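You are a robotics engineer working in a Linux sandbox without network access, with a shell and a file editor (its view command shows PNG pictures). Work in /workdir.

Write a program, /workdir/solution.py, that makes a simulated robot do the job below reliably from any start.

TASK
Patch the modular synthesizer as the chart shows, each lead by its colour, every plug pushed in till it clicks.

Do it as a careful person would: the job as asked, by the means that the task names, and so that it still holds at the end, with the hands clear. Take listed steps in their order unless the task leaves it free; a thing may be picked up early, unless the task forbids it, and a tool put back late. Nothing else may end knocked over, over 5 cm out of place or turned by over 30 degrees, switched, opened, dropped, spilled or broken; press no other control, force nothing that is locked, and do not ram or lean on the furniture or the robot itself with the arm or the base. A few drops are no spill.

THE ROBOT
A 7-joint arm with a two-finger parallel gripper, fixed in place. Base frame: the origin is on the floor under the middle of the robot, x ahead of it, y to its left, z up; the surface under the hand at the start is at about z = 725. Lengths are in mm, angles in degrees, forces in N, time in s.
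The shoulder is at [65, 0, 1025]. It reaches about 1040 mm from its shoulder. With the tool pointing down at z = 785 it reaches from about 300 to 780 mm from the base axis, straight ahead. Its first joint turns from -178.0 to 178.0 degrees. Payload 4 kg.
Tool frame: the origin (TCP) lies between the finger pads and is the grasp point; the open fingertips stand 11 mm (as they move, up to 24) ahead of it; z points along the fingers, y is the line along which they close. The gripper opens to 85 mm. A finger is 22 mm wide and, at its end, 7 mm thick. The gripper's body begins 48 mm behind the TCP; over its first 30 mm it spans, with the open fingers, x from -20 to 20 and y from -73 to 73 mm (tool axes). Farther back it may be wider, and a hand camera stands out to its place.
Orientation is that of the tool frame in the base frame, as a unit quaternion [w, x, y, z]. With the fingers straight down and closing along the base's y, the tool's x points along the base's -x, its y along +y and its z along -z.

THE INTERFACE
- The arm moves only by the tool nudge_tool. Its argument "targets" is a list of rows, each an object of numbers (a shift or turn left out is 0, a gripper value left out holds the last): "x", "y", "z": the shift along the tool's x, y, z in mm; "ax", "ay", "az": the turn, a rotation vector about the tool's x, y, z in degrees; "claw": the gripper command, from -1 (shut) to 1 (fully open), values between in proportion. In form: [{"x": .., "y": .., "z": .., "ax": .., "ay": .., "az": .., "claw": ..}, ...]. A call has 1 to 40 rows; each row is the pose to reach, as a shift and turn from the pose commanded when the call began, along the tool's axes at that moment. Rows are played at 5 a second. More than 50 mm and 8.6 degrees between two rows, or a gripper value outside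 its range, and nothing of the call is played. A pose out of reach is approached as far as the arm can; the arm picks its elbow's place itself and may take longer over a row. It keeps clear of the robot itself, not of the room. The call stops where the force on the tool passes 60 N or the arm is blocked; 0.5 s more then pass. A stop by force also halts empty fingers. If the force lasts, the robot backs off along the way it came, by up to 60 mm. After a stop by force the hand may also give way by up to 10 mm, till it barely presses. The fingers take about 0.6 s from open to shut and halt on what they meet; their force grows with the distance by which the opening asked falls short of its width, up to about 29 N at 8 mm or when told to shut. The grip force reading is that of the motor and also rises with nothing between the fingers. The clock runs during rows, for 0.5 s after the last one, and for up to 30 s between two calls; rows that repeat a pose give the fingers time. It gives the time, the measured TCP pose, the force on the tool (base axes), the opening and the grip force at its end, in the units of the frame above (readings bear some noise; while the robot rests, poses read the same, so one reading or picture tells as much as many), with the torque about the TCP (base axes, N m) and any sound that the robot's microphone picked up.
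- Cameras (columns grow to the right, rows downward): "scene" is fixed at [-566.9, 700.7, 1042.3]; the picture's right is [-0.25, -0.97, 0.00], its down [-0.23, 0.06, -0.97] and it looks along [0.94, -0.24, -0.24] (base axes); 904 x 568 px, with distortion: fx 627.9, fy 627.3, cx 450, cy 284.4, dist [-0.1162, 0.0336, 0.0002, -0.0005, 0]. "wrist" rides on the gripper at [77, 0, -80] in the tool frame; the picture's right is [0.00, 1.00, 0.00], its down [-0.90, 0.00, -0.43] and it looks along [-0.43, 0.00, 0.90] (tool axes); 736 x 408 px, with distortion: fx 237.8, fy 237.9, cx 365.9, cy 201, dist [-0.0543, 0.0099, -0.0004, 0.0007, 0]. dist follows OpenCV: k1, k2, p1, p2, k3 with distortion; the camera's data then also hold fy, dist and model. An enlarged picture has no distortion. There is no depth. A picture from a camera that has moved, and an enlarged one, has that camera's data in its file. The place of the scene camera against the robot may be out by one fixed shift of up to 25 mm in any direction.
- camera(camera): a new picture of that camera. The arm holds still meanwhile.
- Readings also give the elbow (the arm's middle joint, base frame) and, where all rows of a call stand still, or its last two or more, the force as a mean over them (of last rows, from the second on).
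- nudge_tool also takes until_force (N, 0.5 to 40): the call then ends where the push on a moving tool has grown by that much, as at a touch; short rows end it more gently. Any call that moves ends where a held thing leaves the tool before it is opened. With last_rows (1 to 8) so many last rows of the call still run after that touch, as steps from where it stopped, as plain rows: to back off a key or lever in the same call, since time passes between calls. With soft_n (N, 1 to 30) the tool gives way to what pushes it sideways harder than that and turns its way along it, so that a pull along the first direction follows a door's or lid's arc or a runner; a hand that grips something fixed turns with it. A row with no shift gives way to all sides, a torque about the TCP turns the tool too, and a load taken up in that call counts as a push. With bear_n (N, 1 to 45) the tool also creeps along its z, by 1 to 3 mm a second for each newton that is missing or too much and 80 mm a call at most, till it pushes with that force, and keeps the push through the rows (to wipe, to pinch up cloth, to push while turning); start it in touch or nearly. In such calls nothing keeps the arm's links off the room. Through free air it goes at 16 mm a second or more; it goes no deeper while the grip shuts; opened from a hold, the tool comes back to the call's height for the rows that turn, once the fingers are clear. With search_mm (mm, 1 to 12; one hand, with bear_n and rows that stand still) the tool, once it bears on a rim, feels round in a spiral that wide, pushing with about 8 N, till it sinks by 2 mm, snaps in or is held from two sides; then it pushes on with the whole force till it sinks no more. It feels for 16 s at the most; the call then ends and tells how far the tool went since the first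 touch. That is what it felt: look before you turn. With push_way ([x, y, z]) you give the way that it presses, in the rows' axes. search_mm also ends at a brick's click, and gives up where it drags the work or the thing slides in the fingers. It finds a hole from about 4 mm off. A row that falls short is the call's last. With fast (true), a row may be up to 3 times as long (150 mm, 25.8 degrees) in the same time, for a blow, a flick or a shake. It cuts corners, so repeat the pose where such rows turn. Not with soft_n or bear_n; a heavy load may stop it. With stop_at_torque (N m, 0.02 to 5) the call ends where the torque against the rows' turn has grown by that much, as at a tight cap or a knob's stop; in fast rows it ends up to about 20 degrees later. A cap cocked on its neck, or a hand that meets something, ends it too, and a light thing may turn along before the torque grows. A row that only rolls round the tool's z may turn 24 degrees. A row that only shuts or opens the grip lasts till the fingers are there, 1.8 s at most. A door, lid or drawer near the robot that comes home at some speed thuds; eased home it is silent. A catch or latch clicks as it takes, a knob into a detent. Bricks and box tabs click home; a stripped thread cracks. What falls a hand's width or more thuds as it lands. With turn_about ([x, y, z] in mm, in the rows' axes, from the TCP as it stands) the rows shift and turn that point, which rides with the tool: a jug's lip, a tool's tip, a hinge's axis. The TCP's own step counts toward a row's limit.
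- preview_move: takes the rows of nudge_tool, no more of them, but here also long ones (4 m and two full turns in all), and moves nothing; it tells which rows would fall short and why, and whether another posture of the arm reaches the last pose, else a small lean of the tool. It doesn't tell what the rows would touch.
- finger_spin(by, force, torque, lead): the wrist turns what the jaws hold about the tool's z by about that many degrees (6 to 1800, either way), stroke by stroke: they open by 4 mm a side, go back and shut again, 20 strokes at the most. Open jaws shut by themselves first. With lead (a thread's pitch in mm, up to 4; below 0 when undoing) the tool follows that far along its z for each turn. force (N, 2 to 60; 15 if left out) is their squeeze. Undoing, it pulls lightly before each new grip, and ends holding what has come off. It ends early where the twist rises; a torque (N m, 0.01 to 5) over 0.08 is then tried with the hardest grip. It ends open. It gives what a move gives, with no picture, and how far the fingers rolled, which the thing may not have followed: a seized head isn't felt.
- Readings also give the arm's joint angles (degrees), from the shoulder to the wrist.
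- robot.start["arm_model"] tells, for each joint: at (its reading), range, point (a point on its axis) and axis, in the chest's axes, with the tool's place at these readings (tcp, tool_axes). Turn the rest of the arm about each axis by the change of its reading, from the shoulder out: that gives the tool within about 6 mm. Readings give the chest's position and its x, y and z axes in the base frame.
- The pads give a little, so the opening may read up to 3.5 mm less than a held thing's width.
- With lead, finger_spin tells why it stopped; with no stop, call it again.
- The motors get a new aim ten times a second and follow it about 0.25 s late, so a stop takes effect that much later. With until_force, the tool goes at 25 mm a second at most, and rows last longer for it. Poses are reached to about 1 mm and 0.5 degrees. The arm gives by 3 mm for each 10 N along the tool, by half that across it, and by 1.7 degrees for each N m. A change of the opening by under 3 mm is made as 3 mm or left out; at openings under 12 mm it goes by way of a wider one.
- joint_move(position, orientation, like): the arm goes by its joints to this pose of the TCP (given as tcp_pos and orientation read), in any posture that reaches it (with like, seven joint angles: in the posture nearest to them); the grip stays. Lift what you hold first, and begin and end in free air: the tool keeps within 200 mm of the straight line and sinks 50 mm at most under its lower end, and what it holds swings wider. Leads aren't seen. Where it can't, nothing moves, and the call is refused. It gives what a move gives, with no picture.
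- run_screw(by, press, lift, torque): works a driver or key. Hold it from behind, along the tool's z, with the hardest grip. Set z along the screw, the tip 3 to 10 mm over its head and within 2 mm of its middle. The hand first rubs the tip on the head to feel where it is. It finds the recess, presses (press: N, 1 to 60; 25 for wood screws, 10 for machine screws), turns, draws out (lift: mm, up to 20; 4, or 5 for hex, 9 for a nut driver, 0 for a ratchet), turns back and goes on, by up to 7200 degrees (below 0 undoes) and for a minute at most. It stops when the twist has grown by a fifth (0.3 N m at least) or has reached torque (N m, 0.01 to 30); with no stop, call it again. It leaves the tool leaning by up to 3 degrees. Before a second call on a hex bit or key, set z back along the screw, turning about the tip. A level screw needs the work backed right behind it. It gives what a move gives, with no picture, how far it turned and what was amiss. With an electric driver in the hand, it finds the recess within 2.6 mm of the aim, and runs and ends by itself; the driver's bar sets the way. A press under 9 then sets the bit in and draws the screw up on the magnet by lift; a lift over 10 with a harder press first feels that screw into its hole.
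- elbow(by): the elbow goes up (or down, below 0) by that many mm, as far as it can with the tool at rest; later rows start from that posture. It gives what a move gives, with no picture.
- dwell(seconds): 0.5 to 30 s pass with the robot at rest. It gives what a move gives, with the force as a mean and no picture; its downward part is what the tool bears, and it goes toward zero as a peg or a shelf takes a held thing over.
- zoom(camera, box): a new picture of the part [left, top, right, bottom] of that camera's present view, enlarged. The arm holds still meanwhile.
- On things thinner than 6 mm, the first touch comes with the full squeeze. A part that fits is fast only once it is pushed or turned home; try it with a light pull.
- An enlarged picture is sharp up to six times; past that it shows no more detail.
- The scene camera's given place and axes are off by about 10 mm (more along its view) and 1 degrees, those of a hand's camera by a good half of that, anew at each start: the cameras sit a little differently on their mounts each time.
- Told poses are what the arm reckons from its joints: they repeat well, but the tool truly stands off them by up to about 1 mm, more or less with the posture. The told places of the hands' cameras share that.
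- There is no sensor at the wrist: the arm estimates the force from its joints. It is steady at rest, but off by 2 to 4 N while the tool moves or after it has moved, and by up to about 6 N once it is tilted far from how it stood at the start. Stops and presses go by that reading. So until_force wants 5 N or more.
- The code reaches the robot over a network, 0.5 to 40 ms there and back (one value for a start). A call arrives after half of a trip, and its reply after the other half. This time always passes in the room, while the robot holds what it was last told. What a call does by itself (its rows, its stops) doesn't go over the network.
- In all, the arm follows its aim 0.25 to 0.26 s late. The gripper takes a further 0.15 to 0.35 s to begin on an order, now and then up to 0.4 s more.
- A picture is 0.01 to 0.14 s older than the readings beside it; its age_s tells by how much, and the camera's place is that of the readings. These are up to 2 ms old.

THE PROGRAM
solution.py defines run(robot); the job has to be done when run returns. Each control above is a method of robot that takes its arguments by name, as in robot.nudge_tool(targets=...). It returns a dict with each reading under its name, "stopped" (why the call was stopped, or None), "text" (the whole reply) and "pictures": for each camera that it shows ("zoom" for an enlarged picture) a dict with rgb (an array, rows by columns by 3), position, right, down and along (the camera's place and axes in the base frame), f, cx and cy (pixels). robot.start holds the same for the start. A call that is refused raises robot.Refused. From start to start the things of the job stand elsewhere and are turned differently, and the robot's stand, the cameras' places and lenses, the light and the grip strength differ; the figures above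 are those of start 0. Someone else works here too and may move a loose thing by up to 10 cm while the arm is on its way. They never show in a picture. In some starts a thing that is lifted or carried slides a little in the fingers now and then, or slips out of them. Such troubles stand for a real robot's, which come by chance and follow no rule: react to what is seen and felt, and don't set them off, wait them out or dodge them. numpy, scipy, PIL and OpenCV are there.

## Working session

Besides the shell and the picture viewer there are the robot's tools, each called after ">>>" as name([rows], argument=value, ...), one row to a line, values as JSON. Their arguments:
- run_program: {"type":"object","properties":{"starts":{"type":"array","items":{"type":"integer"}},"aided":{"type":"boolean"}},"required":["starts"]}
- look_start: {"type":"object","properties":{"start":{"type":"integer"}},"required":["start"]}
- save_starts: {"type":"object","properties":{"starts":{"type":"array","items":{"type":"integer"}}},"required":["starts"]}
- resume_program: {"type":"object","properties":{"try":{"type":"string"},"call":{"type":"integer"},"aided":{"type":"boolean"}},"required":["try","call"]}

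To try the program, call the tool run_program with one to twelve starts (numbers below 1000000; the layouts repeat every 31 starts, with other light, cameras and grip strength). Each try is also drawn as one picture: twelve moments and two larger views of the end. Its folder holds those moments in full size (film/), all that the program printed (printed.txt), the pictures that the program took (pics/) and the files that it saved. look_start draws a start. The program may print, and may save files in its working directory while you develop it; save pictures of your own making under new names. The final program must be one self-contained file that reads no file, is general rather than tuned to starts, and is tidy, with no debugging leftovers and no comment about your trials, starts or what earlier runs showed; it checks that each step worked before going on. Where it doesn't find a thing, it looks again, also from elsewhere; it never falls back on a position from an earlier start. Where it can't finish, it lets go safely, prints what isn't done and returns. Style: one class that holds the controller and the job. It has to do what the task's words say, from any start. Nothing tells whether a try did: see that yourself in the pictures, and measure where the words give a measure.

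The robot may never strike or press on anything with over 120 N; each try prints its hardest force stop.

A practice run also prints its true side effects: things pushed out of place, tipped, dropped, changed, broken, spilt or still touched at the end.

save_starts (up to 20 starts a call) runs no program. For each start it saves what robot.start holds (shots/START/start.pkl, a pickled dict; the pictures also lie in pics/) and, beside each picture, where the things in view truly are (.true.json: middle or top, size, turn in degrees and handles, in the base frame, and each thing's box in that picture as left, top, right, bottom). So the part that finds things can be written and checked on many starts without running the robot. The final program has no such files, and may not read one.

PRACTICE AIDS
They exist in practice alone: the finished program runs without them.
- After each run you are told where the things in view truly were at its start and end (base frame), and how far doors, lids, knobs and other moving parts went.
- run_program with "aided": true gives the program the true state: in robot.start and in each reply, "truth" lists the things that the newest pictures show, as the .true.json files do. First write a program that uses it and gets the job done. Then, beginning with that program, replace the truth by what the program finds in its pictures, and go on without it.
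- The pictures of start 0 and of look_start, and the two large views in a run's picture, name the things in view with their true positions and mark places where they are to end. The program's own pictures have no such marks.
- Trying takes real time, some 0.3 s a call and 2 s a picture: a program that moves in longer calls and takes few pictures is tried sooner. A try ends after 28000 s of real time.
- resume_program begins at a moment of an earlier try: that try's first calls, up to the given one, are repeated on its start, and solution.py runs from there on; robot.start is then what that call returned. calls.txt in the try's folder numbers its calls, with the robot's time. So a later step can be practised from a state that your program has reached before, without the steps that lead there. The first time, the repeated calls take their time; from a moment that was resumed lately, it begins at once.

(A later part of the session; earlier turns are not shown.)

```bash
cd /workdir; sed -n 1,560p core.py
```

```text
"""Patches a modular synthesizer as its chart shows. Lengths are in mm, forces in N."""
from itertools import product

import cv2
import numpy as np
from scipy.optimize import least_squares
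from scipy.spatial.transform import Rotation

UP = np.array([0., 0., 1.])

# The arm: its joints' axes when it stands upright, and the elbow's swings that plans allow.
JOINT_AXES = np.array([(0, 0, 1), (0, 1, 0), (0, 0, -1), (0, 1, 0), (0, 0, -1), (0, 1, 0), (0, 0, -1)], float)
SWIVELS = np.radians(np.arange(-24, 25, 6.))
# The mast beside the arm: the top of its post, and the underside of its head.
MAST_TOP, MAST_HEAD = np.array([-35., 152., 1200.]), np.array([-50., 135., 1440.])

# The synthesizer. Its axes: u to the right, v to the back, and up (on the panel: out of the panel).
SLOPE = np.radians(20)
PANEL_OVER_TABLE = 56.
TABLE_HEIGHT = 725.
JACKS = {(c, r): np.array([50 * (c - 2.5), 40. * (1 - r), 0.])
         for c in range(6) for r in range(3) if (c, r) != (0, 2)}
KNOBS = np.array([[50 * (c - 2.5), 68., 6.] for c in range(6)])

# Where the panel is measured from: toward u and v for each unit up, the hand's side, and the distance.
SIGHTINGS = ((0, -.3, 1, 260), (.6, -.2, 1, 220), (0, -.7, 1, 220), (0, -.3, -1, 260), (-.6, -.2, -1, 220),
             (0, 0, -1, 300), (.3, -.6, -1, 240), (-.3, -.5, 1, 280))

# The chart draws the same jacks on a board that leans behind the synthesizer.
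CHART_SPOTS = np.array([(55. * (c - 2.5), 72 + 43. * (2 - r), 0.) for c, r in JACKS])
CHART_SIZE = 212., 305.

# A plug, measured from the middle of its barrel toward its tip. Rims are (place, radius).
TIP = 26.
SEATED, DETENT = 14., 7.5
BARREL = np.array([(12, 4.5), (10, 6), (-11, 6), (-12, 5.2)])
PIN = np.array([(TIP, 0.8), (TIP - 2, 1.75)])
SIDE, FRONT, REAR, METAL, POINT, INNER = range(6)
PART_WEIGHTS = np.array([0.7, 1., 1., 1., 1.4, 0.8])
FLANKS = ([(t, 6, SIDE) for t in (-9.5, -6, -2.5, 1, 3.5, 6, 8.5)] + [(t, 1.75, METAL) for t in (17, 19.5, 22)]
          + [(t, 4 + 0.12 * (t + 12), REAR) for t in (-15.5, -18, -20.5)])
CURVES = ((BARREL, (-50, -35, -20, -10, 10, 20, 35, 50), FRONT), (BARREL, (120, 138, -120, -138), REAR),
          (PIN, (-60, -30, 0, 30, 60), POINT))
STEPS = (-11.5, 5.7, (-45, -22, 0, 22, 45)), (-22, 2.8, (-30, 0, 30))
HUES = {'red': (3, 11), 'orange': (24, 10), 'yellow': (47, 13), 'green': (130, 32), 'blue': (219, 20),
        'purple': (268, 27)}

# What it costs to take a plug at these angles from behind: the steeper, the lower the hand leans over the panel.
STEEPNESS = {30: 0, 35: 4, 40: 14, 45: 28}
# Angles of grasps that only serve to lay a plug down anew; below 0 the hand camera is on the cable's side.
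FROM_ABOVE = 45, 60, 75, 90, 105, 120, -60, -75, -105
# Openings of the fingers.
OPEN, CAGE, HOLDING = 22., 12.8, 12.
# A cable's length, how far a plug is carried from its plugged twin, and how high no plugged cable hangs on the hand.
CABLE, TETHER, CLEAR_HEIGHT = 400., 300., 265.
# The robot's time after which no new attempt is begun.
TIME_LIMIT = 4500.


def unit(v):
    v = np.asarray(v, float)
    return v / np.maximum(np.linalg.norm(v, axis=-1, keepdims=True), 1e-9)


def norm(v):
    return np.linalg.norm(v, axis=-1)


def between(a, b):
    return np.degrees(np.arccos(np.clip(np.sum(unit(a) * unit(b), -1), -1, 1)))


def turn(vector):
    return Rotation.from_rotvec(vector).as_matrix()


def rotvec(matrix):
    return Rotation.from_matrix(matrix).as_rotvec()


def about_z(angle):
    c, s, o = np.cos(angle), np.sin(angle), np.zeros_like(angle)
    return np.stack([c, -s, o, s, c, o, o, o, o + 1], -1).reshape(np.shape(angle) + (3, 3))


def about_y(angle):
    c, s, o = np.cos(angle), np.sin(angle), np.zeros_like(angle)
    return np.stack([c, o, s, o, o + 1, o, -s, o, c], -1).reshape(np.shape(angle) + (3, 3))


def frame(z, x):
    """Axes with this z, and x as near as can be to the given one."""
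    z, x = np.broadcast_arrays(unit(z), x)
    x = unit(x - z * np.sum(x * z, -1, keepdims=True))
    return np.stack([x, np.cross(z, x), z], -1)


def level_axes(yaw):
    back = np.array([np.cos(yaw), np.sin(yaw), 0.])
    return np.column_stack([np.cross(back, UP), back, UP])


def panel_axes(yaw):
    return level_axes(yaw) @ turn([SLOPE, 0, 0])


def project(view, points):
    v = (points - view['eye']) @ view['axes']
    depth = np.maximum(v[..., 2], 1)
    x, y = v[..., 0] / depth, v[..., 1] / depth
    if 'dist' in view:
        k1, k2, p1, p2, k3 = view['dist']
        r = np.minimum(x * x + y * y, 6)
        s = 1 + r * (k1 + r * (k2 + r * k3))
        x, y = (x * s + 2 * p1 * x * y + p2 * (r + 2 * x * x),
                y * s + p1 * (r + 2 * y * y) + 2 * p2 * x * y)
    return np.stack([view['cx'] + view['f'] * x, view['cy'] + view.get('fy', view['f']) * y], -1)


def rays(view, pixels):
    """The lines of sight through pixels, each as long as a unit of depth."""
    matrix = np.array([[view['f'], 0, view['cx']], [0, view.get('fy', view['f']), view['cy']], [0, 0, 1.]])
    flat = cv2.undistortPoints(np.array(pixels, float).reshape(-1, 1, 2), matrix,
                               np.array(view.get('dist', np.zeros(5)), float))[:, 0]
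    return np.column_stack([flat, np.ones(len(flat))]) @ view['axes'].T


def sample(image, view, points, outside=0.):
    uv = project(view, points).astype(np.float32)
    shape = uv.shape[:-1]
    count = int(np.prod(shape))
    width = min(count, 1024)
    flat = np.resize(uv.reshape(-1, 2), (-(-count // width), width, 2))
    values = cv2.remap(image, flat, None, cv2.INTER_LINEAR, borderValue=(outside,) * 4)
    return values.reshape((-1,) + image.shape[2:])[:count].reshape(shape + image.shape[2:])


def sheet(origin, a, b, along_a, along_b):
    return origin + along_a[None, :, None] * a + along_b[:, None, None] * b


def disc(size):
    return cv2.getStructuringElement(cv2.MORPH_ELLIPSE, (size, size))


def summit(values, k):
    """Where the values, which are highest at index k, have their top."""
    a, b, c = values[k - 1:k + 2]
    return k + np.clip(0.5 * (a - c) / (a - 2 * b + c - 1e-9), -1, 1)


def fingertip(opening):
    """How far the fingertips stand ahead of the TCP."""
    return 24 - 57 * (1 - np.sqrt(1 - ((opening / 2 - 6.2) / 57) ** 2))


def hand_boxes(opening):
    """The hand as boxes in the tool's axes: [box, low or high corner, axis]."""
    h, t = opening / 2, fingertip(opening)
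    paired = [((-11, h, t - 38), (11, h + 7, t)), ((-8, h + 7, t - 45), (8, h + 14, t - 16))]
    return np.array(paired + [((a[0], -b[1], a[2]), (b[0], -a[1], b[2])) for a, b in paired] + [
        ((-20, -h - 33, t - 65), (20, h + 33, t - 42)), ((-20, -h - 48, t - 80), (20, h + 48, t - 65)),
        ((-20, -70, -100), (20, 70, t - 80)), ((-36, -40, -160), (36, 40, -92)), ((-36, -36, -335), (36, 36, -160)),
        ((20, -15, -110), (94, 15, -79)), ((-53, -18, -115), (-29, 18, -80)), ((32, -48, -157), (75, 48, -135))], float)


def hand_points(opening):
    """Points along the edges of the hand's boxes."""
    points = []
    for low, high in hand_boxes(opening):
        step = 12 + 0.2 * max(-high[2], 0)
        ticks = [np.linspace(a, b, 1 + int(np.ceil((b - a) / step))) for a, b in zip(low, high)]
        grid = np.stack(np.meshgrid(*ticks), -1).reshape(-1, 3)
        points.append(grid[(np.isclose(grid, low) | np.isclose(grid, high)).sum(1) >= 2])
    return np.vstack(points)


def box_distance(offsets):
    """Distance from a convex solid, given the distances from its faces along the last axis."""
    return norm(np.maximum(offsets, 0)) + np.minimum(offsets.max(-1), 0)


class Patcher:
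    def __init__(self, robot):
        self.robot = robot
        self.reading = robot.start
        self.aim = self.pose()
        self.opening = robot.start['opening']
        model = robot.start['arm_model']
        points = np.array(model['point']) @ np.array(robot.start['chest axes']) + robot.start['chest position']
        self.joint_range = np.array(model['range'])
        self.shoulder = np.r_[points[0, :2], points[1, 2]]
        self.links = norm(np.diff([points[1], points[3], points[5], self.aim[0]], axis=0))
        self.flange = np.eye(3)
        self.flange = self.tool_axes(np.array(model['at'])).T @ self.aim[1]
        self.mount_error = np.zeros(6)
        wrist = self.make_view(robot.start['pictures']['wrist'])
        self.lens = {k: wrist[k] for k in ('f', 'fy', 'cx', 'cy', 'dist') if k in wrist}
        self.size = np.array(wrist['rgb'].shape[1::-1], float)
        p, r = self.aim
        self.told_mount = r.T @ (wrist['eye'] - p), r.T @ wrist['axes']
        self.origin = self.yaw = self.face = self.bench = None
        self.chart = np.array([0., 150., 0., np.radians(63)])
        self.patch = {}
        self.plugged = {}
        self.unclicked, self.pushed_again = set(), []
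        self.loose, self.uneven = {}, []
        self.overview = self.tether = None
        self.tried, self.misses, self.unlifted = [], 0, 0
        self.trail, self.snags, self.slack = [], 0, TETHER
        self.clicked = self.popped = self.shaken = self.unsure = self.among_cables = False

    def note(self, *words):  #dev
        pass  #dev

    def show(self, name, view, plugs=(), marks=(), dots=()):  #dev
        pass  #dev

    # ---- The arm

    def ask(self, control, **arguments):
        """Calls a control of the robot, and notes a plug's click or its popping out."""
        reply = getattr(self.robot, control)(**arguments)
        heard = str(reply.get('heard'))
        if heard != 'None': self.note('HEARD', heard)
        self.clicked |= 'snap' in heard or 'click' in heard
        self.popped |= 'pop' in heard
        return reply

    def command(self, control, **arguments):
        """Calls a control that moves the robot, and keeps its readings."""
        self.reading = self.ask(control, **arguments)
        if self.reading['stopped']:
            self.aim = self.pose()

    def pose(self):
        w, x, y, z = self.reading['orientation']
        return np.array(self.reading['tcp_pos'], float), Rotation.from_quat([x, y, z, w]).as_matrix()

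    def joints(self):
        return np.array(self.reading['joint angles'], float)

    def force(self):
        return np.array(self.reading['wrist_force'], float)

    def tool_axes(self, q):
        q = np.radians(q)
        return (about_z(q[..., 0]) @ about_y(q[..., 1]) @ about_z(-q[..., 2]) @ about_y(q[..., 3])
                @ about_z(-q[..., 4]) @ about_y(q[..., 5]) @ about_z(-q[..., 6]) @ self.flange)

    def skeleton(self, q):
        """A point on each joint's axis and then the TCP; the joints' axes; and the tool's axes."""
        points, axes, r = [self.shoulder], [], np.eye(3)
        for angle, axis, length in zip(np.radians(q), JOINT_AXES, np.insert(self.links, (0, 0, 1, 2), 0)):
            axes.append(r @ axis)
            r = r @ cv2.Rodrigues(angle * axis)[0]
            points.append(points[-1] + length * r[:, 2])
        return np.array(points), np.array(axes), r @ self.flange

    def arm_room(self, elbow, wrist, tcp):
        """How clear the elbow, the forearm and the hand are of the wall, the mast and the arm's own foot."""
        def from_post(point, end, side=1):
            return np.hypot(norm((point - end)[..., :2]), np.maximum(side * (point[..., 2] - end[2]), 0))

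        rooms = [self.wall_distance(elbow) - 80, self.wall_distance(wrist) - 57, from_post(elbow, MAST_HEAD, -1) - 112,
                 from_post((wrist + 2 * tcp) / 3, self.shoulder) - 130]
        rooms += [from_post(point, MAST_TOP) - 85 for point in ((elbow + 2 * wrist) / 3, wrist, (wrist + tcp) / 2, tcp)]
        return np.min(np.broadcast_arrays(*rooms), 0)

    def droop(self, points):
        """How far the elbow of a skeleton stands under the highest place it could swing to."""
        line, out = unit(points[5] - points[0]), points[3] - points[0]
        out = out - line * (out @ line)
        return norm(out) * norm(line[:2]) - out[2]

    def postures(self, p, r):
        """For each pose, the joint angles of the postures that reach it, and how cramped each of them is."""
        a, b, c = self.links
        reach = (p - c * r[..., 2] - self.shoulder)[:, None]
        span, line = norm(reach), unit(reach)
        bend = np.arccos(np.clip((span ** 2 - a * a - b * b) / (2 * a * b), -1, 1))
        lift = np.arctan2(b * np.sin(bend), a + b * np.cos(bend))[..., None]
        high = unit(UP - line * line[..., 2:])
        out = np.cos(SWIVELS)[:, None] * high + np.sin(SWIVELS)[:, None] * np.cross(line, high)
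        upper, hinge = np.cos(lift) * line + np.sin(lift) * out, np.cross(out, line)
        q1, q2 = np.arctan2(upper[..., 1], upper[..., 0]), np.arccos(np.clip(upper[..., 2], -1, 1))
        behind = np.cos(q1 - np.arctan2(line[..., 1], line[..., 0])) < -0.3
        q1, q2 = np.where(behind, q1 - np.pi * np.sign(q1), q1), np.where(behind, -q2, q2)
        axes = about_z(q1) @ about_y(q2)
        q3 = np.arctan2(np.sum(hinge * axes[..., 0], -1), np.sum(hinge * axes[..., 1], -1))
        q4 = bend + 0 * q3
        rest = np.swapaxes(axes @ about_z(-q3) @ about_y(q4), -1, -2) @ (r @ self.flange.T)[:, None]
        q = np.degrees(np.concatenate([np.stack([
            q1, q2, q3, q4, -np.arctan2(side * rest[..., 1, 2], side * rest[..., 0, 2]),
            side * np.arccos(np.clip(rest[..., 2, 2], -1, 1)),
            -np.arctan2(side * rest[..., 2, 1], -side * rest[..., 2, 0])], -1) for side in (1, -1)], 1))
        room = (self.joint_room(q) * [1, 2, 1, 3, .6, 2, .7]).min(-1)
        clear = self.arm_room(self.shoulder + a * upper, self.shoulder + reach, p[:, None])
        room = np.minimum(room, np.tile(clear, 2) / 2)
        return q, np.where(room < 3, np.inf, np.maximum(30 - room, 0) + 0.05 * np.abs(q[..., [4, 6]]).sum(-1)
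                           + 0.5 * np.abs(np.degrees(np.tile(SWIVELS, 2))))

    def posture(self, p, r, near):
        """For each pose, the best posture to go to from the joint angles near, and its cost."""
        q, cost = self.postures(p, r)
        cost = cost + 0.08 * norm((q - near) * [1, 1, 1, 1, 1, 1, 0.7])
        best = cost.argmin(1)
        return q[np.arange(len(q)), best], cost.min(1)

    @staticmethod
    def rows(start, poses, step=40., swing=8.):
        """Poses along straight lines from start through the given ones."""
        out = []
        p0, r0 = start
        for p, r in poses:
            w = rotvec(r0.T @ r)
            n = int(np.ceil(max(1, norm(p - p0) / step, np.degrees(norm(w)) / swing) - 1e-6))
            out += [(p0 + (p - p0) * i / n, r0 @ turn(w * i / n)) for i in range(1, n + 1)]
            p0, r0 = p, r
        return out

    def joint_room(self, q):
        return np.minimum(q - self.joint_range[:, 0], self.joint_range[:, 1] - q)

    def step_toward(self, q, pose):
        """The shortest step of the joints toward a pose, the step that swings the elbow up, and the way still to go."""
        points, axes, tool = self.skeleton(q)
        jacobian = np.vstack([np.cross(axes, points[7] - points[:7]).T, 300 * axes.T])
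        error = np.r_[pose[0] - points[7], 300 * rotvec(pose[1] @ tool.T)]
        step = np.degrees(jacobian.T @ np.linalg.solve(jacobian @ jacobian.T + 25 * np.eye(6), error))
        free = np.linalg.svd(jacobian)[2][-1]
        swing = 7 * free * np.sign(free[1] * np.cross(axes[1], points[3] - points[0])[2])
        return step * min(1, 17 / (np.abs(step).max() + 1e-9)), swing, norm(error)

    def raised(self, q, sag):
        """The joint angles with the elbow swung up, if it hangs by more than sag, and how far it rises.

        It goes only as far as keeps the joints well off their limits and the arm clear.
        """
        points, _, tool = self.skeleton(q)
        higher, least = q, np.minimum(self.joint_room(q) - 2, [30, 10, 30, 3, 30, 12, 35])
        for _ in range(30 * (self.droop(points) > sag)):
            onward = higher + sum(self.step_toward(higher, (points[7], tool))[:2])
            now, then = self.skeleton(higher)[0], self.skeleton(onward)[0]
            if (self.droop(now) < 8 or np.any(self.joint_room(onward) < least)
                    or self.arm_room(*then[3::2]) < min(self.arm_room(*now[3::2]) - 2, 8)):
                break
            higher = onward
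        rise = self.skeleton(higher)[0][3, 2] - points[3, 2]
        return (higher, rise) if rise > 15 else (q, 0)

    def rehearse(self, q, rows, raising=True):
        """Plays rows on a model of the arm, which takes the shortest steps of its joints.

        Gives the last joint angles and the number of rows till the elbow wants raising or, with the upper arm upright,
        watching. Gives None if the arm can't follow.
        """
        pauses, lowest, upright = [0], min(-25, q[1] - 1), False
        least, margins = min(self.arm_room(*self.skeleton(q)[0][3::2]) - 5, 0), np.minimum(self.joint_room(q) - 1, 2)
        for k, pose in enumerate(rows):
            if raising and (k == 0 or pauses[-1] + 4 <= k < len(rows) - 2):
                q, rise = self.raised(q, 50 if k else 35)
                pauses += [k] * bool(k and (rise or upright))
            upright |= abs(q[1]) < 12
            for _ in range(5):
                step, _, error = self.step_toward(q, pose)
                if error < 3:
                    break
                q = q + step
            if (error > 8 or q[1] < lowest or np.any(self.joint_room(q) < margins)
                    or self.arm_room(*self.skeleton(q)[0][3::2]) < least):
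                return None
        return q, (pauses + [len(rows)])[1]

    def can_follow(self, q, start, path, raising=True):
        """The joint angles at the end of a path, or None if there is no path or the arm can't follow it."""
        rehearsal = path and self.rehearse(q, self.rows(start, path), raising)
        return rehearsal[0] if rehearsal else None

    def relative(self, poses):
        """The poses as rows for the robot. Their turns run on steadily, also past half a turn."""
        (p0, r0), rows, swing = self.aim, [], np.zeros(3)
        for p, r in poses:
            w = rotvec(r0.T @ r)
            swing = min(w, w - 2 * np.pi * unit(w), key=lambda v: norm(v - swing))
            rows.append(dict(zip(('x', 'y', 'z', 'ax', 'ay', 'az'), map(float, np.r_[r0.T @ (p - p0), np.degrees(swing)]))))
        return rows

    def in_reach(self, poses):
        try:
            text = self.ask('preview_move', targets=self.relative(poses[::-1 - len(poses) // 40][::-1]))['text']
        except self.robot.Refused as refusal:
            self.note('preview refused', refusal)
            return False
        if 'fall short' in text: self.note('   preview', len(poses), text[:200])
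        return 'fall short' not in text

    def move(self, *poses, step=40., swing=8., settle=0, **options):
        """Goes through the poses; tells whether the arm got to the last without being stopped."""
        path = self.rows(self.aim, poses, step, swing) + [poses[-1]] * settle
        for i in range(0, len(path), 21):
            part = path[i:i + 21]
            targets, self.aim = self.relative(part), part[-1]
            self.command('nudge_tool', targets=targets, **options)
            if self.reading['stopped'] or self.off(self.aim) > 30:
                self.note('   move ended', str(self.reading['stopped'])[:90], self.off(self.aim), self.force(), self.joints())
                self.aim = self.pose()
                return False
        return True

    def glide(self, *poses, step=40.):
        """Goes through the poses: among plugged cables slowly, and not past a place where the hand is held back twice."""
        if not (self.among_cables and self.plugged):
            through = self.move(*poses, step=step, settle=1)
            self.shaken |= not through
            return through
        rows, k, stops = [self.aim] + self.rows(self.aim, poses, 10, 7.5), 0, []
        while not self.move(*rows[k + 1:], settle=1, until_force=8):
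            stop = self.pose()
            snagged = len(stops) > 4 or any(self.off(before) < 18 for before in stops)
            stops.append(stop)
            k = max(k + int(np.argmin([self.off(row) for row in rows[k:]])) - 2, 0)
            self.note('HELD BACK', snagged, self.table_place(stop[0]), k, len(rows), self.reading['opening'], str(self.reading['stopped'])[:60])
            self.move(rows[k], step=10, settle=1, until_force=14)
            if snagged:
                self.show('snag', self.picture())
                self.show('scene', None)
                self.trail += rows[:k + 1]
                self.snags, self.shaken = self.snags + 1, True
                if self.tether is not None and norm(stop[0] - self.tether) > norm(rows[k][0] - self.tether) + 5:
                    self.slack = min(self.slack, norm(rows[k][0] - self.tether))
                return False
        self.trail += rows
        return True

    def retrace(self):
        """Goes back the way that the hand came among the cables."""
        back, self.snags = self.trail[::-1], 0
        if back and (self.travel(back) or self.glide(back[-1])):
            self.trail = []

    def travel(self, path, step=40., swing=8.):
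        """Follows a path, each leg checked beforehand, and raises the elbow between the legs.

        The legs are the shorter the nearer the elbow is to the wall, as the arm may swing it otherwise than its model.
        """
        rows = self.rows(self.aim, path, step, swing)
        while rows:
            self.raise_elbow()
            rehearsal = self.snags < 3 and (self.rehearse(self.joints(), rows) or self.rehearse(self.joints(), rows, False))
            if not rehearsal:
                self.note('   rehearsal failed', len(rows), self.snags, self.joints())
                return False
            count = min(rehearsal[1], max(2, int(self.wall_distance(np.array(self.reading['elbow'])) / 35) - 1))
            leg, rows = rows[:count], rows[count:]
            if not (self.in_reach(leg) and self.glide(*leg)):
                return False
        self.aim = self.pose()
        return True

    def shift(self, by):
        return self.glide((self.aim[0] + by, self.aim[1]), step=18)

    def off(self, pose):
        p, r = self.pose()
        return norm(p - pose[0]) + 150 * norm(rotvec(r.T @ pose[1]))

    def fingers(self, opening):
        self.opening = max(opening, HOLDING)
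        self.command('nudge_tool', targets=[{'claw': float(np.clip(opening / 42.5 - 1, -1, 1))}])
        return self.reading['opening']

    def raise_elbow(self):
        """Swings the elbow back up, if it has drifted to one side."""
        rise = self.raised(self.joints(), 35)[1]
        if rise:
            before, t, model = self.joints(), self.reading['t'], self.raised(self.joints(), 35)[0]  #dev
            try:
                self.command('elbow', by=float(rise))
            except self.robot.Refused:
                pass
            self.note('elbow', rise, before, model, self.joints(), self.reading['t'] - t, self.off(self.aim))

    def jump(self, p, r, q):
        """Goes to a pose by the joints, which also unwinds the arm."""
        x, y, z, w = Rotation.from_matrix(r).as_quat()
        try:
            self.command('joint_move', position=[float(v) for v in p], like=[float(v) for v in q],
                         orientation=[float(v) for v in (w, x, y, z)])
        except self.robot.Refused as refusal:
            self.note('jump refused', refusal)
            return False
        arrived = self.off((p, r)) < 15
        self.aim = (p, r) if arrived else self.pose()
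        return arrived

    # ---- What stands in the hand's way

    def on_panel(self, local):
        return self.origin + np.asarray(local, float) @ panel_axes(self.yaw).T

    def on_table(self, local):
        return self.origin - UP * PANEL_OVER_TABLE + np.asarray(local, float) @ level_axes(self.yaw).T

    def table_place(self, points):
        return (points - self.origin + UP * PANEL_OVER_TABLE) @ level_axes(self.yaw)

    def bench_place(self, points):
        """Like table_place, but from where the synthesizer stood at first."""
        origin, yaw = self.bench or (self.origin, self.yaw)
        return (points - origin + UP * PANEL_OVER_TABLE) @ level_axes(yaw)

    def normal(self):
        return panel_axes(self.yaw)[:, 2]

    def support(self, points):
        """Distance from the table and the synthesizer's case."""
        u, v, w = np.moveaxis(self.table_place(points), -1, 0)
        over = (points - self.origin) @ self.normal()
        case = box_distance(np.stack([np.abs(u) - 162, np.maximum(-59 - v, v - 100), over], -1))
        cheeks = box_distance(np.stack([np.abs(np.abs(u) - 155) - 7, np.maximum(-65 - v, v - 100), over - 4], -1))
        return np.minimum.reduce([w, case, cheeks])

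    def chart_frame(self, chart):
        """The middle of the chart's foot and its axes, for its shift along u and v, its turn and its slope."""
        return self.on_table([chart[0], chart[1], 0]), level_axes(self.yaw + chart[2]) @ turn([chart[3], 0, 0])

    def chart_distance(self, points):
        foot, axes = self.chart_frame(self.chart)
        across, along, ahead = np.moveaxis((points - foot) @ axes, -1, 0)
        return box_distance(np.stack([np.abs(across) - CHART_SIZE[0], along - CHART_SIZE[1], ahead - 3], -1))

    def wall_distance(self, points):
        """Distance from where the wall at the bench's right end may be."""
        u, v, _ = np.moveaxis(self.bench_place(points), -1, 0)
        return 548 - u - 0.12 * np.abs(v)

    def clearance(self, points):
        """Distance from all that is hard: the supports, the knobs, the chart, and the ends of the bench."""
        u, _, w = np.moveaxis(self.bench_place(points), -1, 0)
        across, along, over = np.moveaxis((points - self.origin) @ panel_axes(self.yaw), -1, 0)
        column = np.clip(np.round(across / 50 + 2.5), 0, 5) * 50 - 125
        knobs = box_distance(np.stack([np.hypot(across - column, along - KNOBS[0, 1]) - 10, over - 15], -1))
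        return np.minimum.reduce([self.support(points), knobs, self.chart_distance(points), self.wall_distance(points),
                                  np.maximum(u + 430, w - 70)])

    def room(self, p, r, opening):
        """For each pose, how clear of hard things the hand is; parts far from the fingertips want a margin."""
        points = hand_points(opening)
        margin = np.clip(0.05 * (norm(points - [0, 0, 24]) - 30), 0, 12)
        room = (self.clearance(p[:, None] + points @ np.swapaxes(r, 1, 2)) - margin).min(1)
        if self.plugged:
            plugs = self.on_panel([JACKS[j] + [0, 0, h] for j in self.plugged for h in (10, 20, 28)])
            room = np.minimum(room, self.gaps(p, r, opening, plugs).min(1) - 7)
        return room

    @staticmethod
    def gaps(p, r, opening, points):
        """Distances of points from the hand: [pose, point]."""
        local = ((points - p[:, None]) @ r).astype(np.float32)
```

```bash
cd /workdir; sed -n 560,940p core.py
```

```text
        local = ((points - p[:, None]) @ r).astype(np.float32)
        gaps = np.full(local.shape[:2], np.inf, np.float32)
        for low, high in hand_boxes(opening).astype(np.float32):
            gaps = np.minimum(gaps, box_distance(np.maximum(low - local, local - high)))
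        return gaps

    def brushing(self, p, r, opening):
        """For each pose, a cost for pushing into the cables that rise from the plugs on the panel."""
        if not self.plugged:
            return np.zeros(len(p))
        heights = np.array([42., 56, 70, 85, 100])
        points = self.on_panel([JACKS[j] + [0, 0, h] for j in self.plugged for h in heights])
        weights = np.tile((42 / heights) ** 2, len(self.plugged))
        return np.clip(8 - self.gaps(p, r, opening, points), 0, 25) @ weights

    def over_cables(self, p, r, opening):
        """For each pose, how far the hand reaches down into the space where the plugged cables arch."""
        if not self.plugged:
            return np.zeros(len(p))
        u, v, w = np.moveaxis(self.table_place(p[:, None] + hand_points(opening) @ np.swapaxes(r, 1, 2)), -1, 0)
        depth = np.minimum.reduce([210 - np.abs(u), v + 150, 150 - v, 170 - w])
        return np.maximum(depth, 0).max(1)

    # ---- Ways through the air

    def route(self, start, near, goal, posture, opening):
        """Poses that lead up from start, across and down to goal, turning as the joints would; None if none do."""
        (p0, r0), (p1, r1) = start, goal
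        count = int(np.clip(max(np.abs(posture - near).max() / 22, norm(p1 - p0) / 70), 1, 8)) + 1
        t = np.linspace(0, 1, count + 1)
        r = self.tool_axes(near + t[:, None] * (posture - near))
        r = r @ turn((1 - t[:, None]) * rotvec(r[0].T @ r0) + t[:, None] * rotvec(r[-1].T @ r1))
        least = min(self.room(np.array([p0, p1]), np.array([r0, r1]), opening).min() - 1, 20)
        low, high = sorted((p0[2], p1[2]))
        levels = [low] + list(np.arange(low + 60, high - 20, 60)) + [high + rise for rise in (0, 50, 100, 160, 230)]
        inward = np.sin(np.pi * t)[:, None] * unit((self.shoulder - (p0 + p1) / 2) * [1, 1, 0])
        best, lowest = None, np.inf
        for detour, level in ((detour, level) for detour in (0, 90, -90) for level in levels):
            if detour and best:
                break
            p = p0 + t[:, None] * (p1 - p0) + detour * inward
            p[:, 2] = np.maximum(p[:, 2], level)
            all_p, all_r = np.vstack([p, (p0 + p[0]) / 2, (p1 + p[-1]) / 2]), np.concatenate([r, [r0, r1]])
            if np.isinf(self.postures(p[1:], r[1:])[1].min(1)).any() or self.room(all_p, all_r, opening).min() < least:
                continue
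            cost = self.over_cables(p, r, opening).mean() * norm(p1 - p0) / 100 + 0.05 * level
            if self.tether is not None:
                cost += 3 * max(norm(p - self.tether).max() - self.slack, 0)
            if cost < lowest:
                best, lowest = list(zip(p, r)) + [goal], cost
        return best and [pose for pose, before in zip(best, [start] + best)
                         if norm(pose[0] - before[0]) + norm(rotvec(before[1].T @ pose[1])) > 1e-3] or None

    def go_to_best(self, p, r, cost, tries=10):
        """Goes to the cheapest of these poses that the arm can get to."""
        self.withdraw()
        for unwound in (False, True):
            self.raise_elbow()
            q, travel = self.posture(p, r, self.joints())
            total = cost + travel + np.where(self.room(p, r, self.opening) > 15, 0, np.inf)
            for _ in range(tries):
                k = total.argmin()
                if np.isinf(total[k]):
                    break
                if self.off((p[k], r[k])) < 6:
                    return True
                path = self.route(self.aim, self.joints(), (p[k], r[k]), q[k], self.opening)
                if path and self.travel(path):
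                    self.note('went', q[k], self.joints(), self.reading['t'])
                    return True
                total = total + 40 * (norm(q - q[k]) < 45)
                total[k] = np.inf
            if unwound or not self.unwind():
                break
        return False

    def ways_out(self):
        """Lists of paths up to over the cables: backward, to each of four sides, and backward after a roll either way."""
        p, r = self.aim
        top = max(self.on_table([0, 0, CLEAR_HEIGHT])[2], p[2] + 10)
        x, y, inward = unit(np.array([r[:, 0], r[:, 1], self.shoulder - p]) * [1, 1, 0])
        backward = 0.2 * UP - r[:, 2], UP - r[:, 2], UP, UP + inward, UP + 3 * inward

        def path(way, roll=0.):
            way, rolled = unit(way + UP * max(0.2 - way[2], 0)), r @ about_z(np.radians(roll))
            bend = p + way * min(220, (top - p[2]) / way[2])
            return [(p, rolled)] * bool(roll) + [(bend, rolled)] + [(np.r_[bend[:2], top], rolled)] * int(top > bend[2] + 1)

        return ([[path(way) for way in backward]] + [[path(side + 0.55 * UP)] for side in (y, -y, -x, x)]
                + [[path(way, roll) for way in backward] for roll in (80, -80)])

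    def withdraw(self):
        """Opens the fingers and draws the hand up from among the cables; if one of them holds it, by another way."""
        if not self.among_cables:
            return
        if abs(self.reading['opening'] - OPEN) > 3:
            self.fingers(OPEN)
        self.shift(30 * unit(0.3 * UP - self.aim[1][:, 2]))
        for paths in self.ways_out():
            for path in paths:
                self.trail, self.snags = [], 0
                p, r = (np.array(part) for part in zip(self.aim, *self.rows(self.aim, path)))
                room = self.room(p, r, OPEN)
                if room.min() > min(room[0] - 1, 5) and self.travel(path):
                    self.among_cables = False
                    return
                snagged = self.snags
                self.retrace()
                if snagged:
                    break
        self.note('NO WAY OUT')
        self.among_cables, self.shaken, self.snags = False, True, 0
        p, r = self.aim
        self.move((p + UP * max(CLEAR_HEIGHT - self.table_place(p)[2], 0), r), step=10, until_force=25)

    def unwind(self):
        """Brings the empty hand high up and the arm into an easy posture."""
        self.note('UNWIND', self.joints())
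        self.shift(UP * np.clip(330 - self.table_place(self.aim[0])[2], 0, 250))
        heading = unit((self.origin - self.shoulder) * [1, 1, 0])
        for side in (1, -1):
            p = self.shoulder * [1, 1, 0] + 430 * heading + UP * (self.on_table([0, 0, 400])[2])
            r = frame(-UP, side * np.cross(UP, heading))
            q, cost = self.postures(p[None], r[None])
            if self.jump(p, r, q[0, (cost[0] + np.abs(q[0, :, 4])).argmin()]):
                return True
        return False

    # ---- The cameras

    def make_view(self, picture, on_hand=True):
        view = {k: picture[k] for k in ('rgb', 'f', 'fy', 'cx', 'cy', 'dist') if k in picture}
        u, _, vt = np.linalg.svd(np.column_stack([picture['right'], picture['down'], picture['along']]))
        view.update(told=(np.array(picture['position'], float), u @ vt), pose=self.pose(), opening=self.opening)
        return self.corrected(view, self.mount_error * on_hand)

    @staticmethod
    def corrected(view, error):
        eye, axes = view['told']
        return dict(view, eye=eye + axes @ error[:3], axes=axes @ turn(error[3:]))

    def camera_at(self, p, r):
        told = p + r @ self.told_mount[0], r @ self.told_mount[1]
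        return self.corrected(dict(self.lens, told=told), self.mount_error)

    def picture(self):
        return self.make_view(self.ask('camera', camera='wrist')['pictures']['wrist'])

    def close_up(self, point, half_width):
        camera = self.camera_at(*self.pose())
        depth = max((point - camera['eye']) @ camera['axes'][:, 2], 30)
        half = self.size / 2 * np.clip(camera['f'] * half_width / depth / (self.size[0] / 2), 1 / 6, 0.9)
        middle = np.clip(project(camera, point), half, self.size - half)
        box = [int(round(v)) for v in np.r_[middle - half, middle + half]]
        return self.make_view(self.ask('zoom', camera='wrist', box=box)['pictures']['zoom'])

    def look_at(self, target, distance, liking=None, tilts=(0, 18, 34), above=14.):
        """Brings the hand camera to where it sees target, clear of the fingers.

        liking gives a cost for the directions from the target to the camera and for the tool's axes.
        """
        tilt, around, roll = np.radians([(t, a, s) for t in tilts for a in range(0, 360, 45 if t else 360)
                                         for s in range(0, 360, 30)]).T
        towards = np.column_stack([np.sin(tilt) * np.cos(around), np.sin(tilt) * np.sin(around), np.cos(tilt)])
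        towards = towards @ level_axes(self.yaw).T
        sight = frame(-towards, np.column_stack([np.cos(roll), np.sin(roll), 0 * roll]) @ level_axes(self.yaw).T)
        r = sight @ turn([-np.radians(above), 0, 0]) @ self.told_mount[1].T
        p = target + distance * towards - r @ self.told_mount[0]
        open_sight = self.clearance(target + towards[:, None] * np.linspace(25, 200, 15)[:, None]).min(1)
        cost = (0.2 * np.degrees(tilt) + 100 * (open_sight < 5) + 4 * np.clip(14 - open_sight, 0, 14)
                + 0.5 * self.over_cables(p, r, self.opening) + (liking(towards, r) if liking else 0))
        return self.go_to_best(p, r, cost)

    # ---- Finding the synthesizer

    def search_panel(self, view, heights):
        """The score, middle and heading with which the pattern of jacks and knobs best fits a picture."""
        grey = view['rgb'].astype(np.float32).mean(2)
        ground = cv2.morphologyEx(grey, cv2.MORPH_CLOSE, disc(17))
        dark = np.minimum(cv2.GaussianBlur((ground - grey) / (ground + 10), (0, 0), 1.3), 0.35)
        dull = (1 - cv2.GaussianBlur(grey, (0, 0), 1.3) / (ground + 1)
                + np.clip(0.5 - ground / np.percentile(grey, 98), 0, 1)).astype(np.float32)
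        marks = np.vstack([list(JACKS.values()), KNOBS])
        blank = np.array([(50 * (c - 2), v, 0) for c in range(5) for v in (-40, 0, 40, 68)]
                         + [(-125, -40, 0)] * 3 + [(u, v, 0) for u in (-143, 143) for v in (0, 40)], float)
        points = np.vstack([marks, blank])
        kinds = [(round(z, 1), i < len(marks)) for i, z in enumerate((points @ panel_axes(0).T)[:, 2])]
        cell, rim = 3., 60
        xs, ys = np.arange(-300, 1000, cell), np.arange(-950, 950, cell)
        best = (-1,)
        for height in heights:
            planes = {}
            for z, marked in set(kinds):
                grid = sheet(UP * (height + z), np.eye(3)[0], np.eye(3)[1], xs, ys)
                planes[z, marked] = (sample(dark, view, grid) / len(marks) if marked
                                     else -sample(dull, view, grid, 0.1) / len(blank))
            for yaw in np.radians(np.arange(-90, 91, 2.)):
                shifts = np.round((points @ panel_axes(yaw).T)[:, :2] / cell).astype(int)
                score = np.zeros((len(ys) - 2 * rim, len(xs) - 2 * rim), np.float32)
                for (i, j), kind in zip(shifts, kinds):
                    score += planes[kind][rim + j:len(ys) - rim + j, rim + i:len(xs) - rim + i]
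                j, i = np.unravel_index(score.argmax(), score.shape)
                if score[j, i] > best[0]:
                    best = score[j, i], np.array([xs[i + rim], ys[j + rim], height]), yaw
        return best

    def find_rings(self, view, reach, jacks=JACKS, least=0.6):
        """Where the printed rings round the jacks lie in the picture: {jack: (column, row)}."""
        cell = 0.25
        ticks = np.arange(-8, 8.01, cell)
        radius = np.hypot(*np.meshgrid(ticks, ticks))
        pattern = cv2.GaussianBlur(((radius < 4.3) | (radius > 6.5)).astype(np.float32), (0, 0), 1.2)
        mask = ((radius > 4.7) & (radius < 7.9)).astype(np.float32)
        grey = np.log(view['rgb'].astype(np.float32).mean(2) + 12)
        ticks = np.arange(-8 - reach, 8.01 + reach, cell)
        u, v, _ = panel_axes(self.yaw).T
        found = {}
        for jack in jacks:
            middle = self.on_panel(JACKS[jack])
            patch = sample(grey, view, sheet(middle, u, v, ticks, ticks), -1)
            if np.mean(patch < 0) > 0.3:
                continue
            match = np.nan_to_num(cv2.matchTemplate(patch, pattern, cv2.TM_CCOEFF_NORMED, mask=mask), posinf=0)
            j, i = np.unravel_index(match.argmax(), match.shape)
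            if match[j, i] < least or not (0 < i < len(match) - 1 and 0 < j < len(match) - 1):
                continue
            du, dv = np.array([summit(match[j], i), summit(match[:, i], j)]) * cell - reach
            found[jack] = du * u + dv * v
        typical = np.median(list(found.values()), 0) if found else 0
        return {jack: project(view, self.on_panel(JACKS[jack]) + offset)
                for jack, offset in found.items() if norm(offset - typical) < 9}

    def fit_panel(self, sightings):
        """Fits the panel's place and the hand camera's mount to the rings seen from several poses."""
        def residuals(x):
            out = [(x[2:3] - TABLE_HEIGHT - PANEL_OVER_TABLE) / 2, x[4:7] / [6, 6, 12], x[7:10] / 0.012]
            for k, (view, rings) in enumerate(sightings):
                slack = x[10 + 6 * k:16 + 6 * k]
                points = x[:3] + np.array([JACKS[j] for j in rings]) @ panel_axes(x[3]).T
                seen = project(self.corrected(view, x[4:10] + slack), points)
                out += [(seen - np.array(list(rings.values()))).ravel() / 0.3, slack[:3] / 0.5, slack[3:] / 0.002]
            return np.concatenate(out)

        x = np.r_[self.origin, self.yaw, self.mount_error, np.zeros(6 * len(sightings))]
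        scale = np.r_[1, 1, 1, 0.005, [1, 1, 1, 0.005, 0.005, 0.005] * (len(sightings) + 1)]
        x = least_squares(residuals, x, x_scale=scale).x
        fit = least_squares(residuals, x, x_scale=scale, loss='soft_l1', f_scale=2)
        self.origin, self.yaw, self.mount_error = fit.x[:3], fit.x[3], fit.x[4:10]
        self.note('panel', len(sightings[-1][1]), np.median(np.abs(fit.fun)), self.origin, np.degrees(self.yaw), self.mount_error[:3], self.joints())
        return np.median(np.abs(fit.fun))

    def calibrate(self):
        """Measures the panel's place and the hand camera's mount: from several sides, with the hand turned both ways."""
        sightings, hands, error = [], [], np.inf
        axes = level_axes(self.yaw)
        first = 1 if self.aim[1][:, 0] @ axes[:, 0] > 0 else -1
        for count, (u, v, side, distance) in enumerate(SIGHTINGS, 1):
            self.look_at(self.origin, distance, lambda t, r: between(t, axes @ [u * first, v, 1])
                         + 0.7 * between(r[..., 0], axes @ [side * first, 0.1, 0]))
            view = self.close_up(self.origin, 170)
            rings = self.find_rings(view, 19)
            if len(rings) >= 5:
                sightings.append((view, rings))
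                hands.append(self.aim[1][:, 0])
                error = self.fit_panel(sightings)
            enough = count >= 5 and len(sightings) >= 4 and between(hands[0], hands).max() > 100 and error < 1
            if enough or (count >= 3 and not sightings):
                break
        if len(sightings) < 4 or error >= 1:
            return False
        self.learn_face([self.corrected(view, self.mount_error) for view, _ in sightings])
        self.bench = self.origin, self.yaw
        return True

    def find_synthesizer(self):
        """Seeks the panel in the scene camera's picture or, failing that, from high above; then measures it."""
        height = TABLE_HEIGHT + PANEL_OVER_TABLE
        view = self.make_view(self.ask('camera', camera='scene')['pictures']['scene'], False)
        for distance in (300, 420, 360):
            _, self.origin, self.yaw = self.search_panel(view, height + np.arange(-30, 31, 10.))
            self.origin[2], self.mount_error = height, np.zeros(6)
            self.look_at(self.origin, distance)
            _, self.origin, self.yaw = self.search_panel(self.picture(), height + np.arange(-10, 21, 10.))
            if self.calibrate():
                return True
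            self.unwind()
            view = self.picture()
        return False

    def relief(self, view):
        """The fine light and dark of a picture at the panel's scale; 0 on the fingers and on coloured things."""
        scale, rgb = view['f'] / norm(self.origin - view['eye']), self.balanced(view['rgb'])
        grey = np.log(rgb.mean(2) + 0.05)
        detail = cv2.GaussianBlur(grey, (0, 0), 0.7 * scale) - cv2.GaussianBlur(grey, (0, 0), 4 * scale)
        plain = np.uint8(np.ptp(rgb, axis=2) < 0.3 * rgb.max(2) + 0.04) * self.hand_mask(view)
        return np.clip(detail, -0.25, 0.25) * cv2.erode(plain, disc(int(3 * scale) | 1))

    def flat_panel(self, image, view, swing=0., margin=0):
        """An image as it lies on the panel, turned by swing, and round it: a pixel to the mm."""
        u, v, _ = panel_axes(self.yaw + swing).T
        return sample(image, view, sheet(self.origin, u, v, np.arange(-164. - margin, 165 + margin),
                                         np.arange(-62. - margin, 99 + margin)))

    def view_panel(self):
        across = level_axes(self.yaw)[:, 0]
        self.look_at(self.origin, 330, lambda t, r: between(t, self.normal()) + 30 * np.abs(r[..., 0] @ across), above=20.)
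        return self.close_up(self.on_panel([0, 15, 0]), 290)

    def learn_face(self, views):
        """Keeps how the panel's face looks, so that it can be found again when plugs hide its jacks."""
        flats = np.array([self.flat_panel(self.relief(view), view) for view in views + [self.view_panel()]])
        self.face = (flats.sum(0) / np.maximum((flats != 0).sum(0), 1)).astype(np.float32)

    def match_face(self, view):
        """Moves the panel's place to where a picture shows its face; gives how well it fits there."""
        image = self.relief(view)
        for margin, reach, step in ((110, 30, 1.5), (16, 3, 0.5), (110, 0.5, 0.5), (4, 0.6, 0.2)):
            fits = []
            for swing in np.radians(np.arange(-reach, reach + 0.1, step)):
                match = cv2.matchTemplate(self.flat_panel(image, view, swing, margin), self.face, cv2.TM_CCORR)
                fits.append((match[1:-1, 1:-1].max() / np.sum(self.face ** 2), swing, match))
            best, swing, match = max(fits, key=lambda fit: fit[0])
            j, i = np.add(np.unravel_index(match[1:-1, 1:-1].argmax(), np.subtract(match.shape, 2)), 1)
            self.yaw += swing
            seen = self.on_panel([summit(match[j], i) - margin, summit(match[:, i], j) - margin, 0]) - view['eye']
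            self.origin = view['eye'] + seen * (self.origin - view['eye'])[2] / seen[2]
        return best

    def place_panel(self, view, tolerance, least=0.15):
        """Places the synthesizer anew if a picture shows it shifted by more than the tolerance; tells whether so."""
        origin, yaw, foot = self.origin, self.yaw, self.chart_frame(self.chart)[0]
        match = self.match_face(view)
        self.note('FOLLOW' if tolerance < 2 else 'watch', match, least, (self.origin - origin) @ level_axes(yaw), np.degrees(self.yaw - yaw))
        if match < least or norm(self.origin - origin) + 130 * abs(self.yaw - yaw) < tolerance:
            self.origin, self.yaw = origin, yaw
            return False
        self.note('SHIFTED')
        self.chart = np.r_[self.table_place(foot)[:2], self.chart[2] + yaw - self.yaw, self.chart[3]]
        if self.tether is not None:
            self.tether = self.on_panel((self.tether - origin) @ panel_axes(yaw))
        return True

    def follow_panel(self):
        """Goes and looks where exactly the synthesizer stands."""
        view = self.view_panel()
        self.show('follow', view)
        self.place_panel(view, 1.5)
        self.shaken = False

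    def has_shifted(self, view):
        """Checks the synthesizer's place in a picture taken in passing, and corrects it if it is far off."""
        fit = np.sum(self.flat_panel(self.relief(view), view) * self.face) / np.sum(self.face ** 2)
        self.note('face', fit)
        shifted = fit < 0.22 and self.place_panel(view, 5, max(0.15, 2 * fit))
        self.shaken |= shifted
        return shifted

    # ---- Reading the chart

    def chart_spots(self, view):
        """Where the chart's drawn jacks lie in the picture, or None."""
        foot, axes = self.chart_frame(self.chart)
        grid = sheet(foot, axes[:, 0], axes[:, 1], np.arange(-340., 340), np.arange(10., 260))
        flat = cv2.GaussianBlur(np.log(sample(view['rgb'], view, grid).astype(np.float32) + 10), (0, 0), 0.6)
        edges = ((cv2.Sobel(flat, -1, 1, 0) + 1j * cv2.Sobel(flat, -1, 0, 1)) ** 2).sum(2)
        edges = cv2.GaussianBlur(np.dstack([edges.real, edges.imag]).astype(np.float32), (0, 0), 0.8)
        edges /= norm(edges)[..., None] + 0.1
        x, y = np.meshgrid(np.arange(-10, 11), np.arange(-10, 11))
        ring = np.exp(-((np.hypot(x, y) - 7.2) / 1.8) ** 2 + 2j * np.arctan2(y, x))
        round_ = cv2.filter2D(edges[..., 0], -1, ring.real) + cv2.filter2D(edges[..., 1], -1, ring.imag)
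        j, i = np.nonzero((round_ == cv2.dilate(round_, disc(21))) & (round_ > 0.25 * np.abs(ring).sum()))
        order = np.argsort(-round_[j, i])[:30]
        found, places = (i + 1j * j)[order], grid[j, i][order]
        spots = CHART_SPOTS[:, 0] + 1j * CHART_SPOTS[:, 1]
        guesses = [a + (b - a) / 110 * (spots - spot) for a in found for b in found for spot in spots
                   if abs((b - a) / 110 - 1) < 0.3]
        if not guesses:
            return None
        misses = np.abs(np.array(guesses)[..., None] - found)
        misses = misses[np.minimum(misses.min(2), 14).sum(1).argmin()]
        seen, matched = project(view, places[misses.argmin(1)]), misses.min(1) < 14
```

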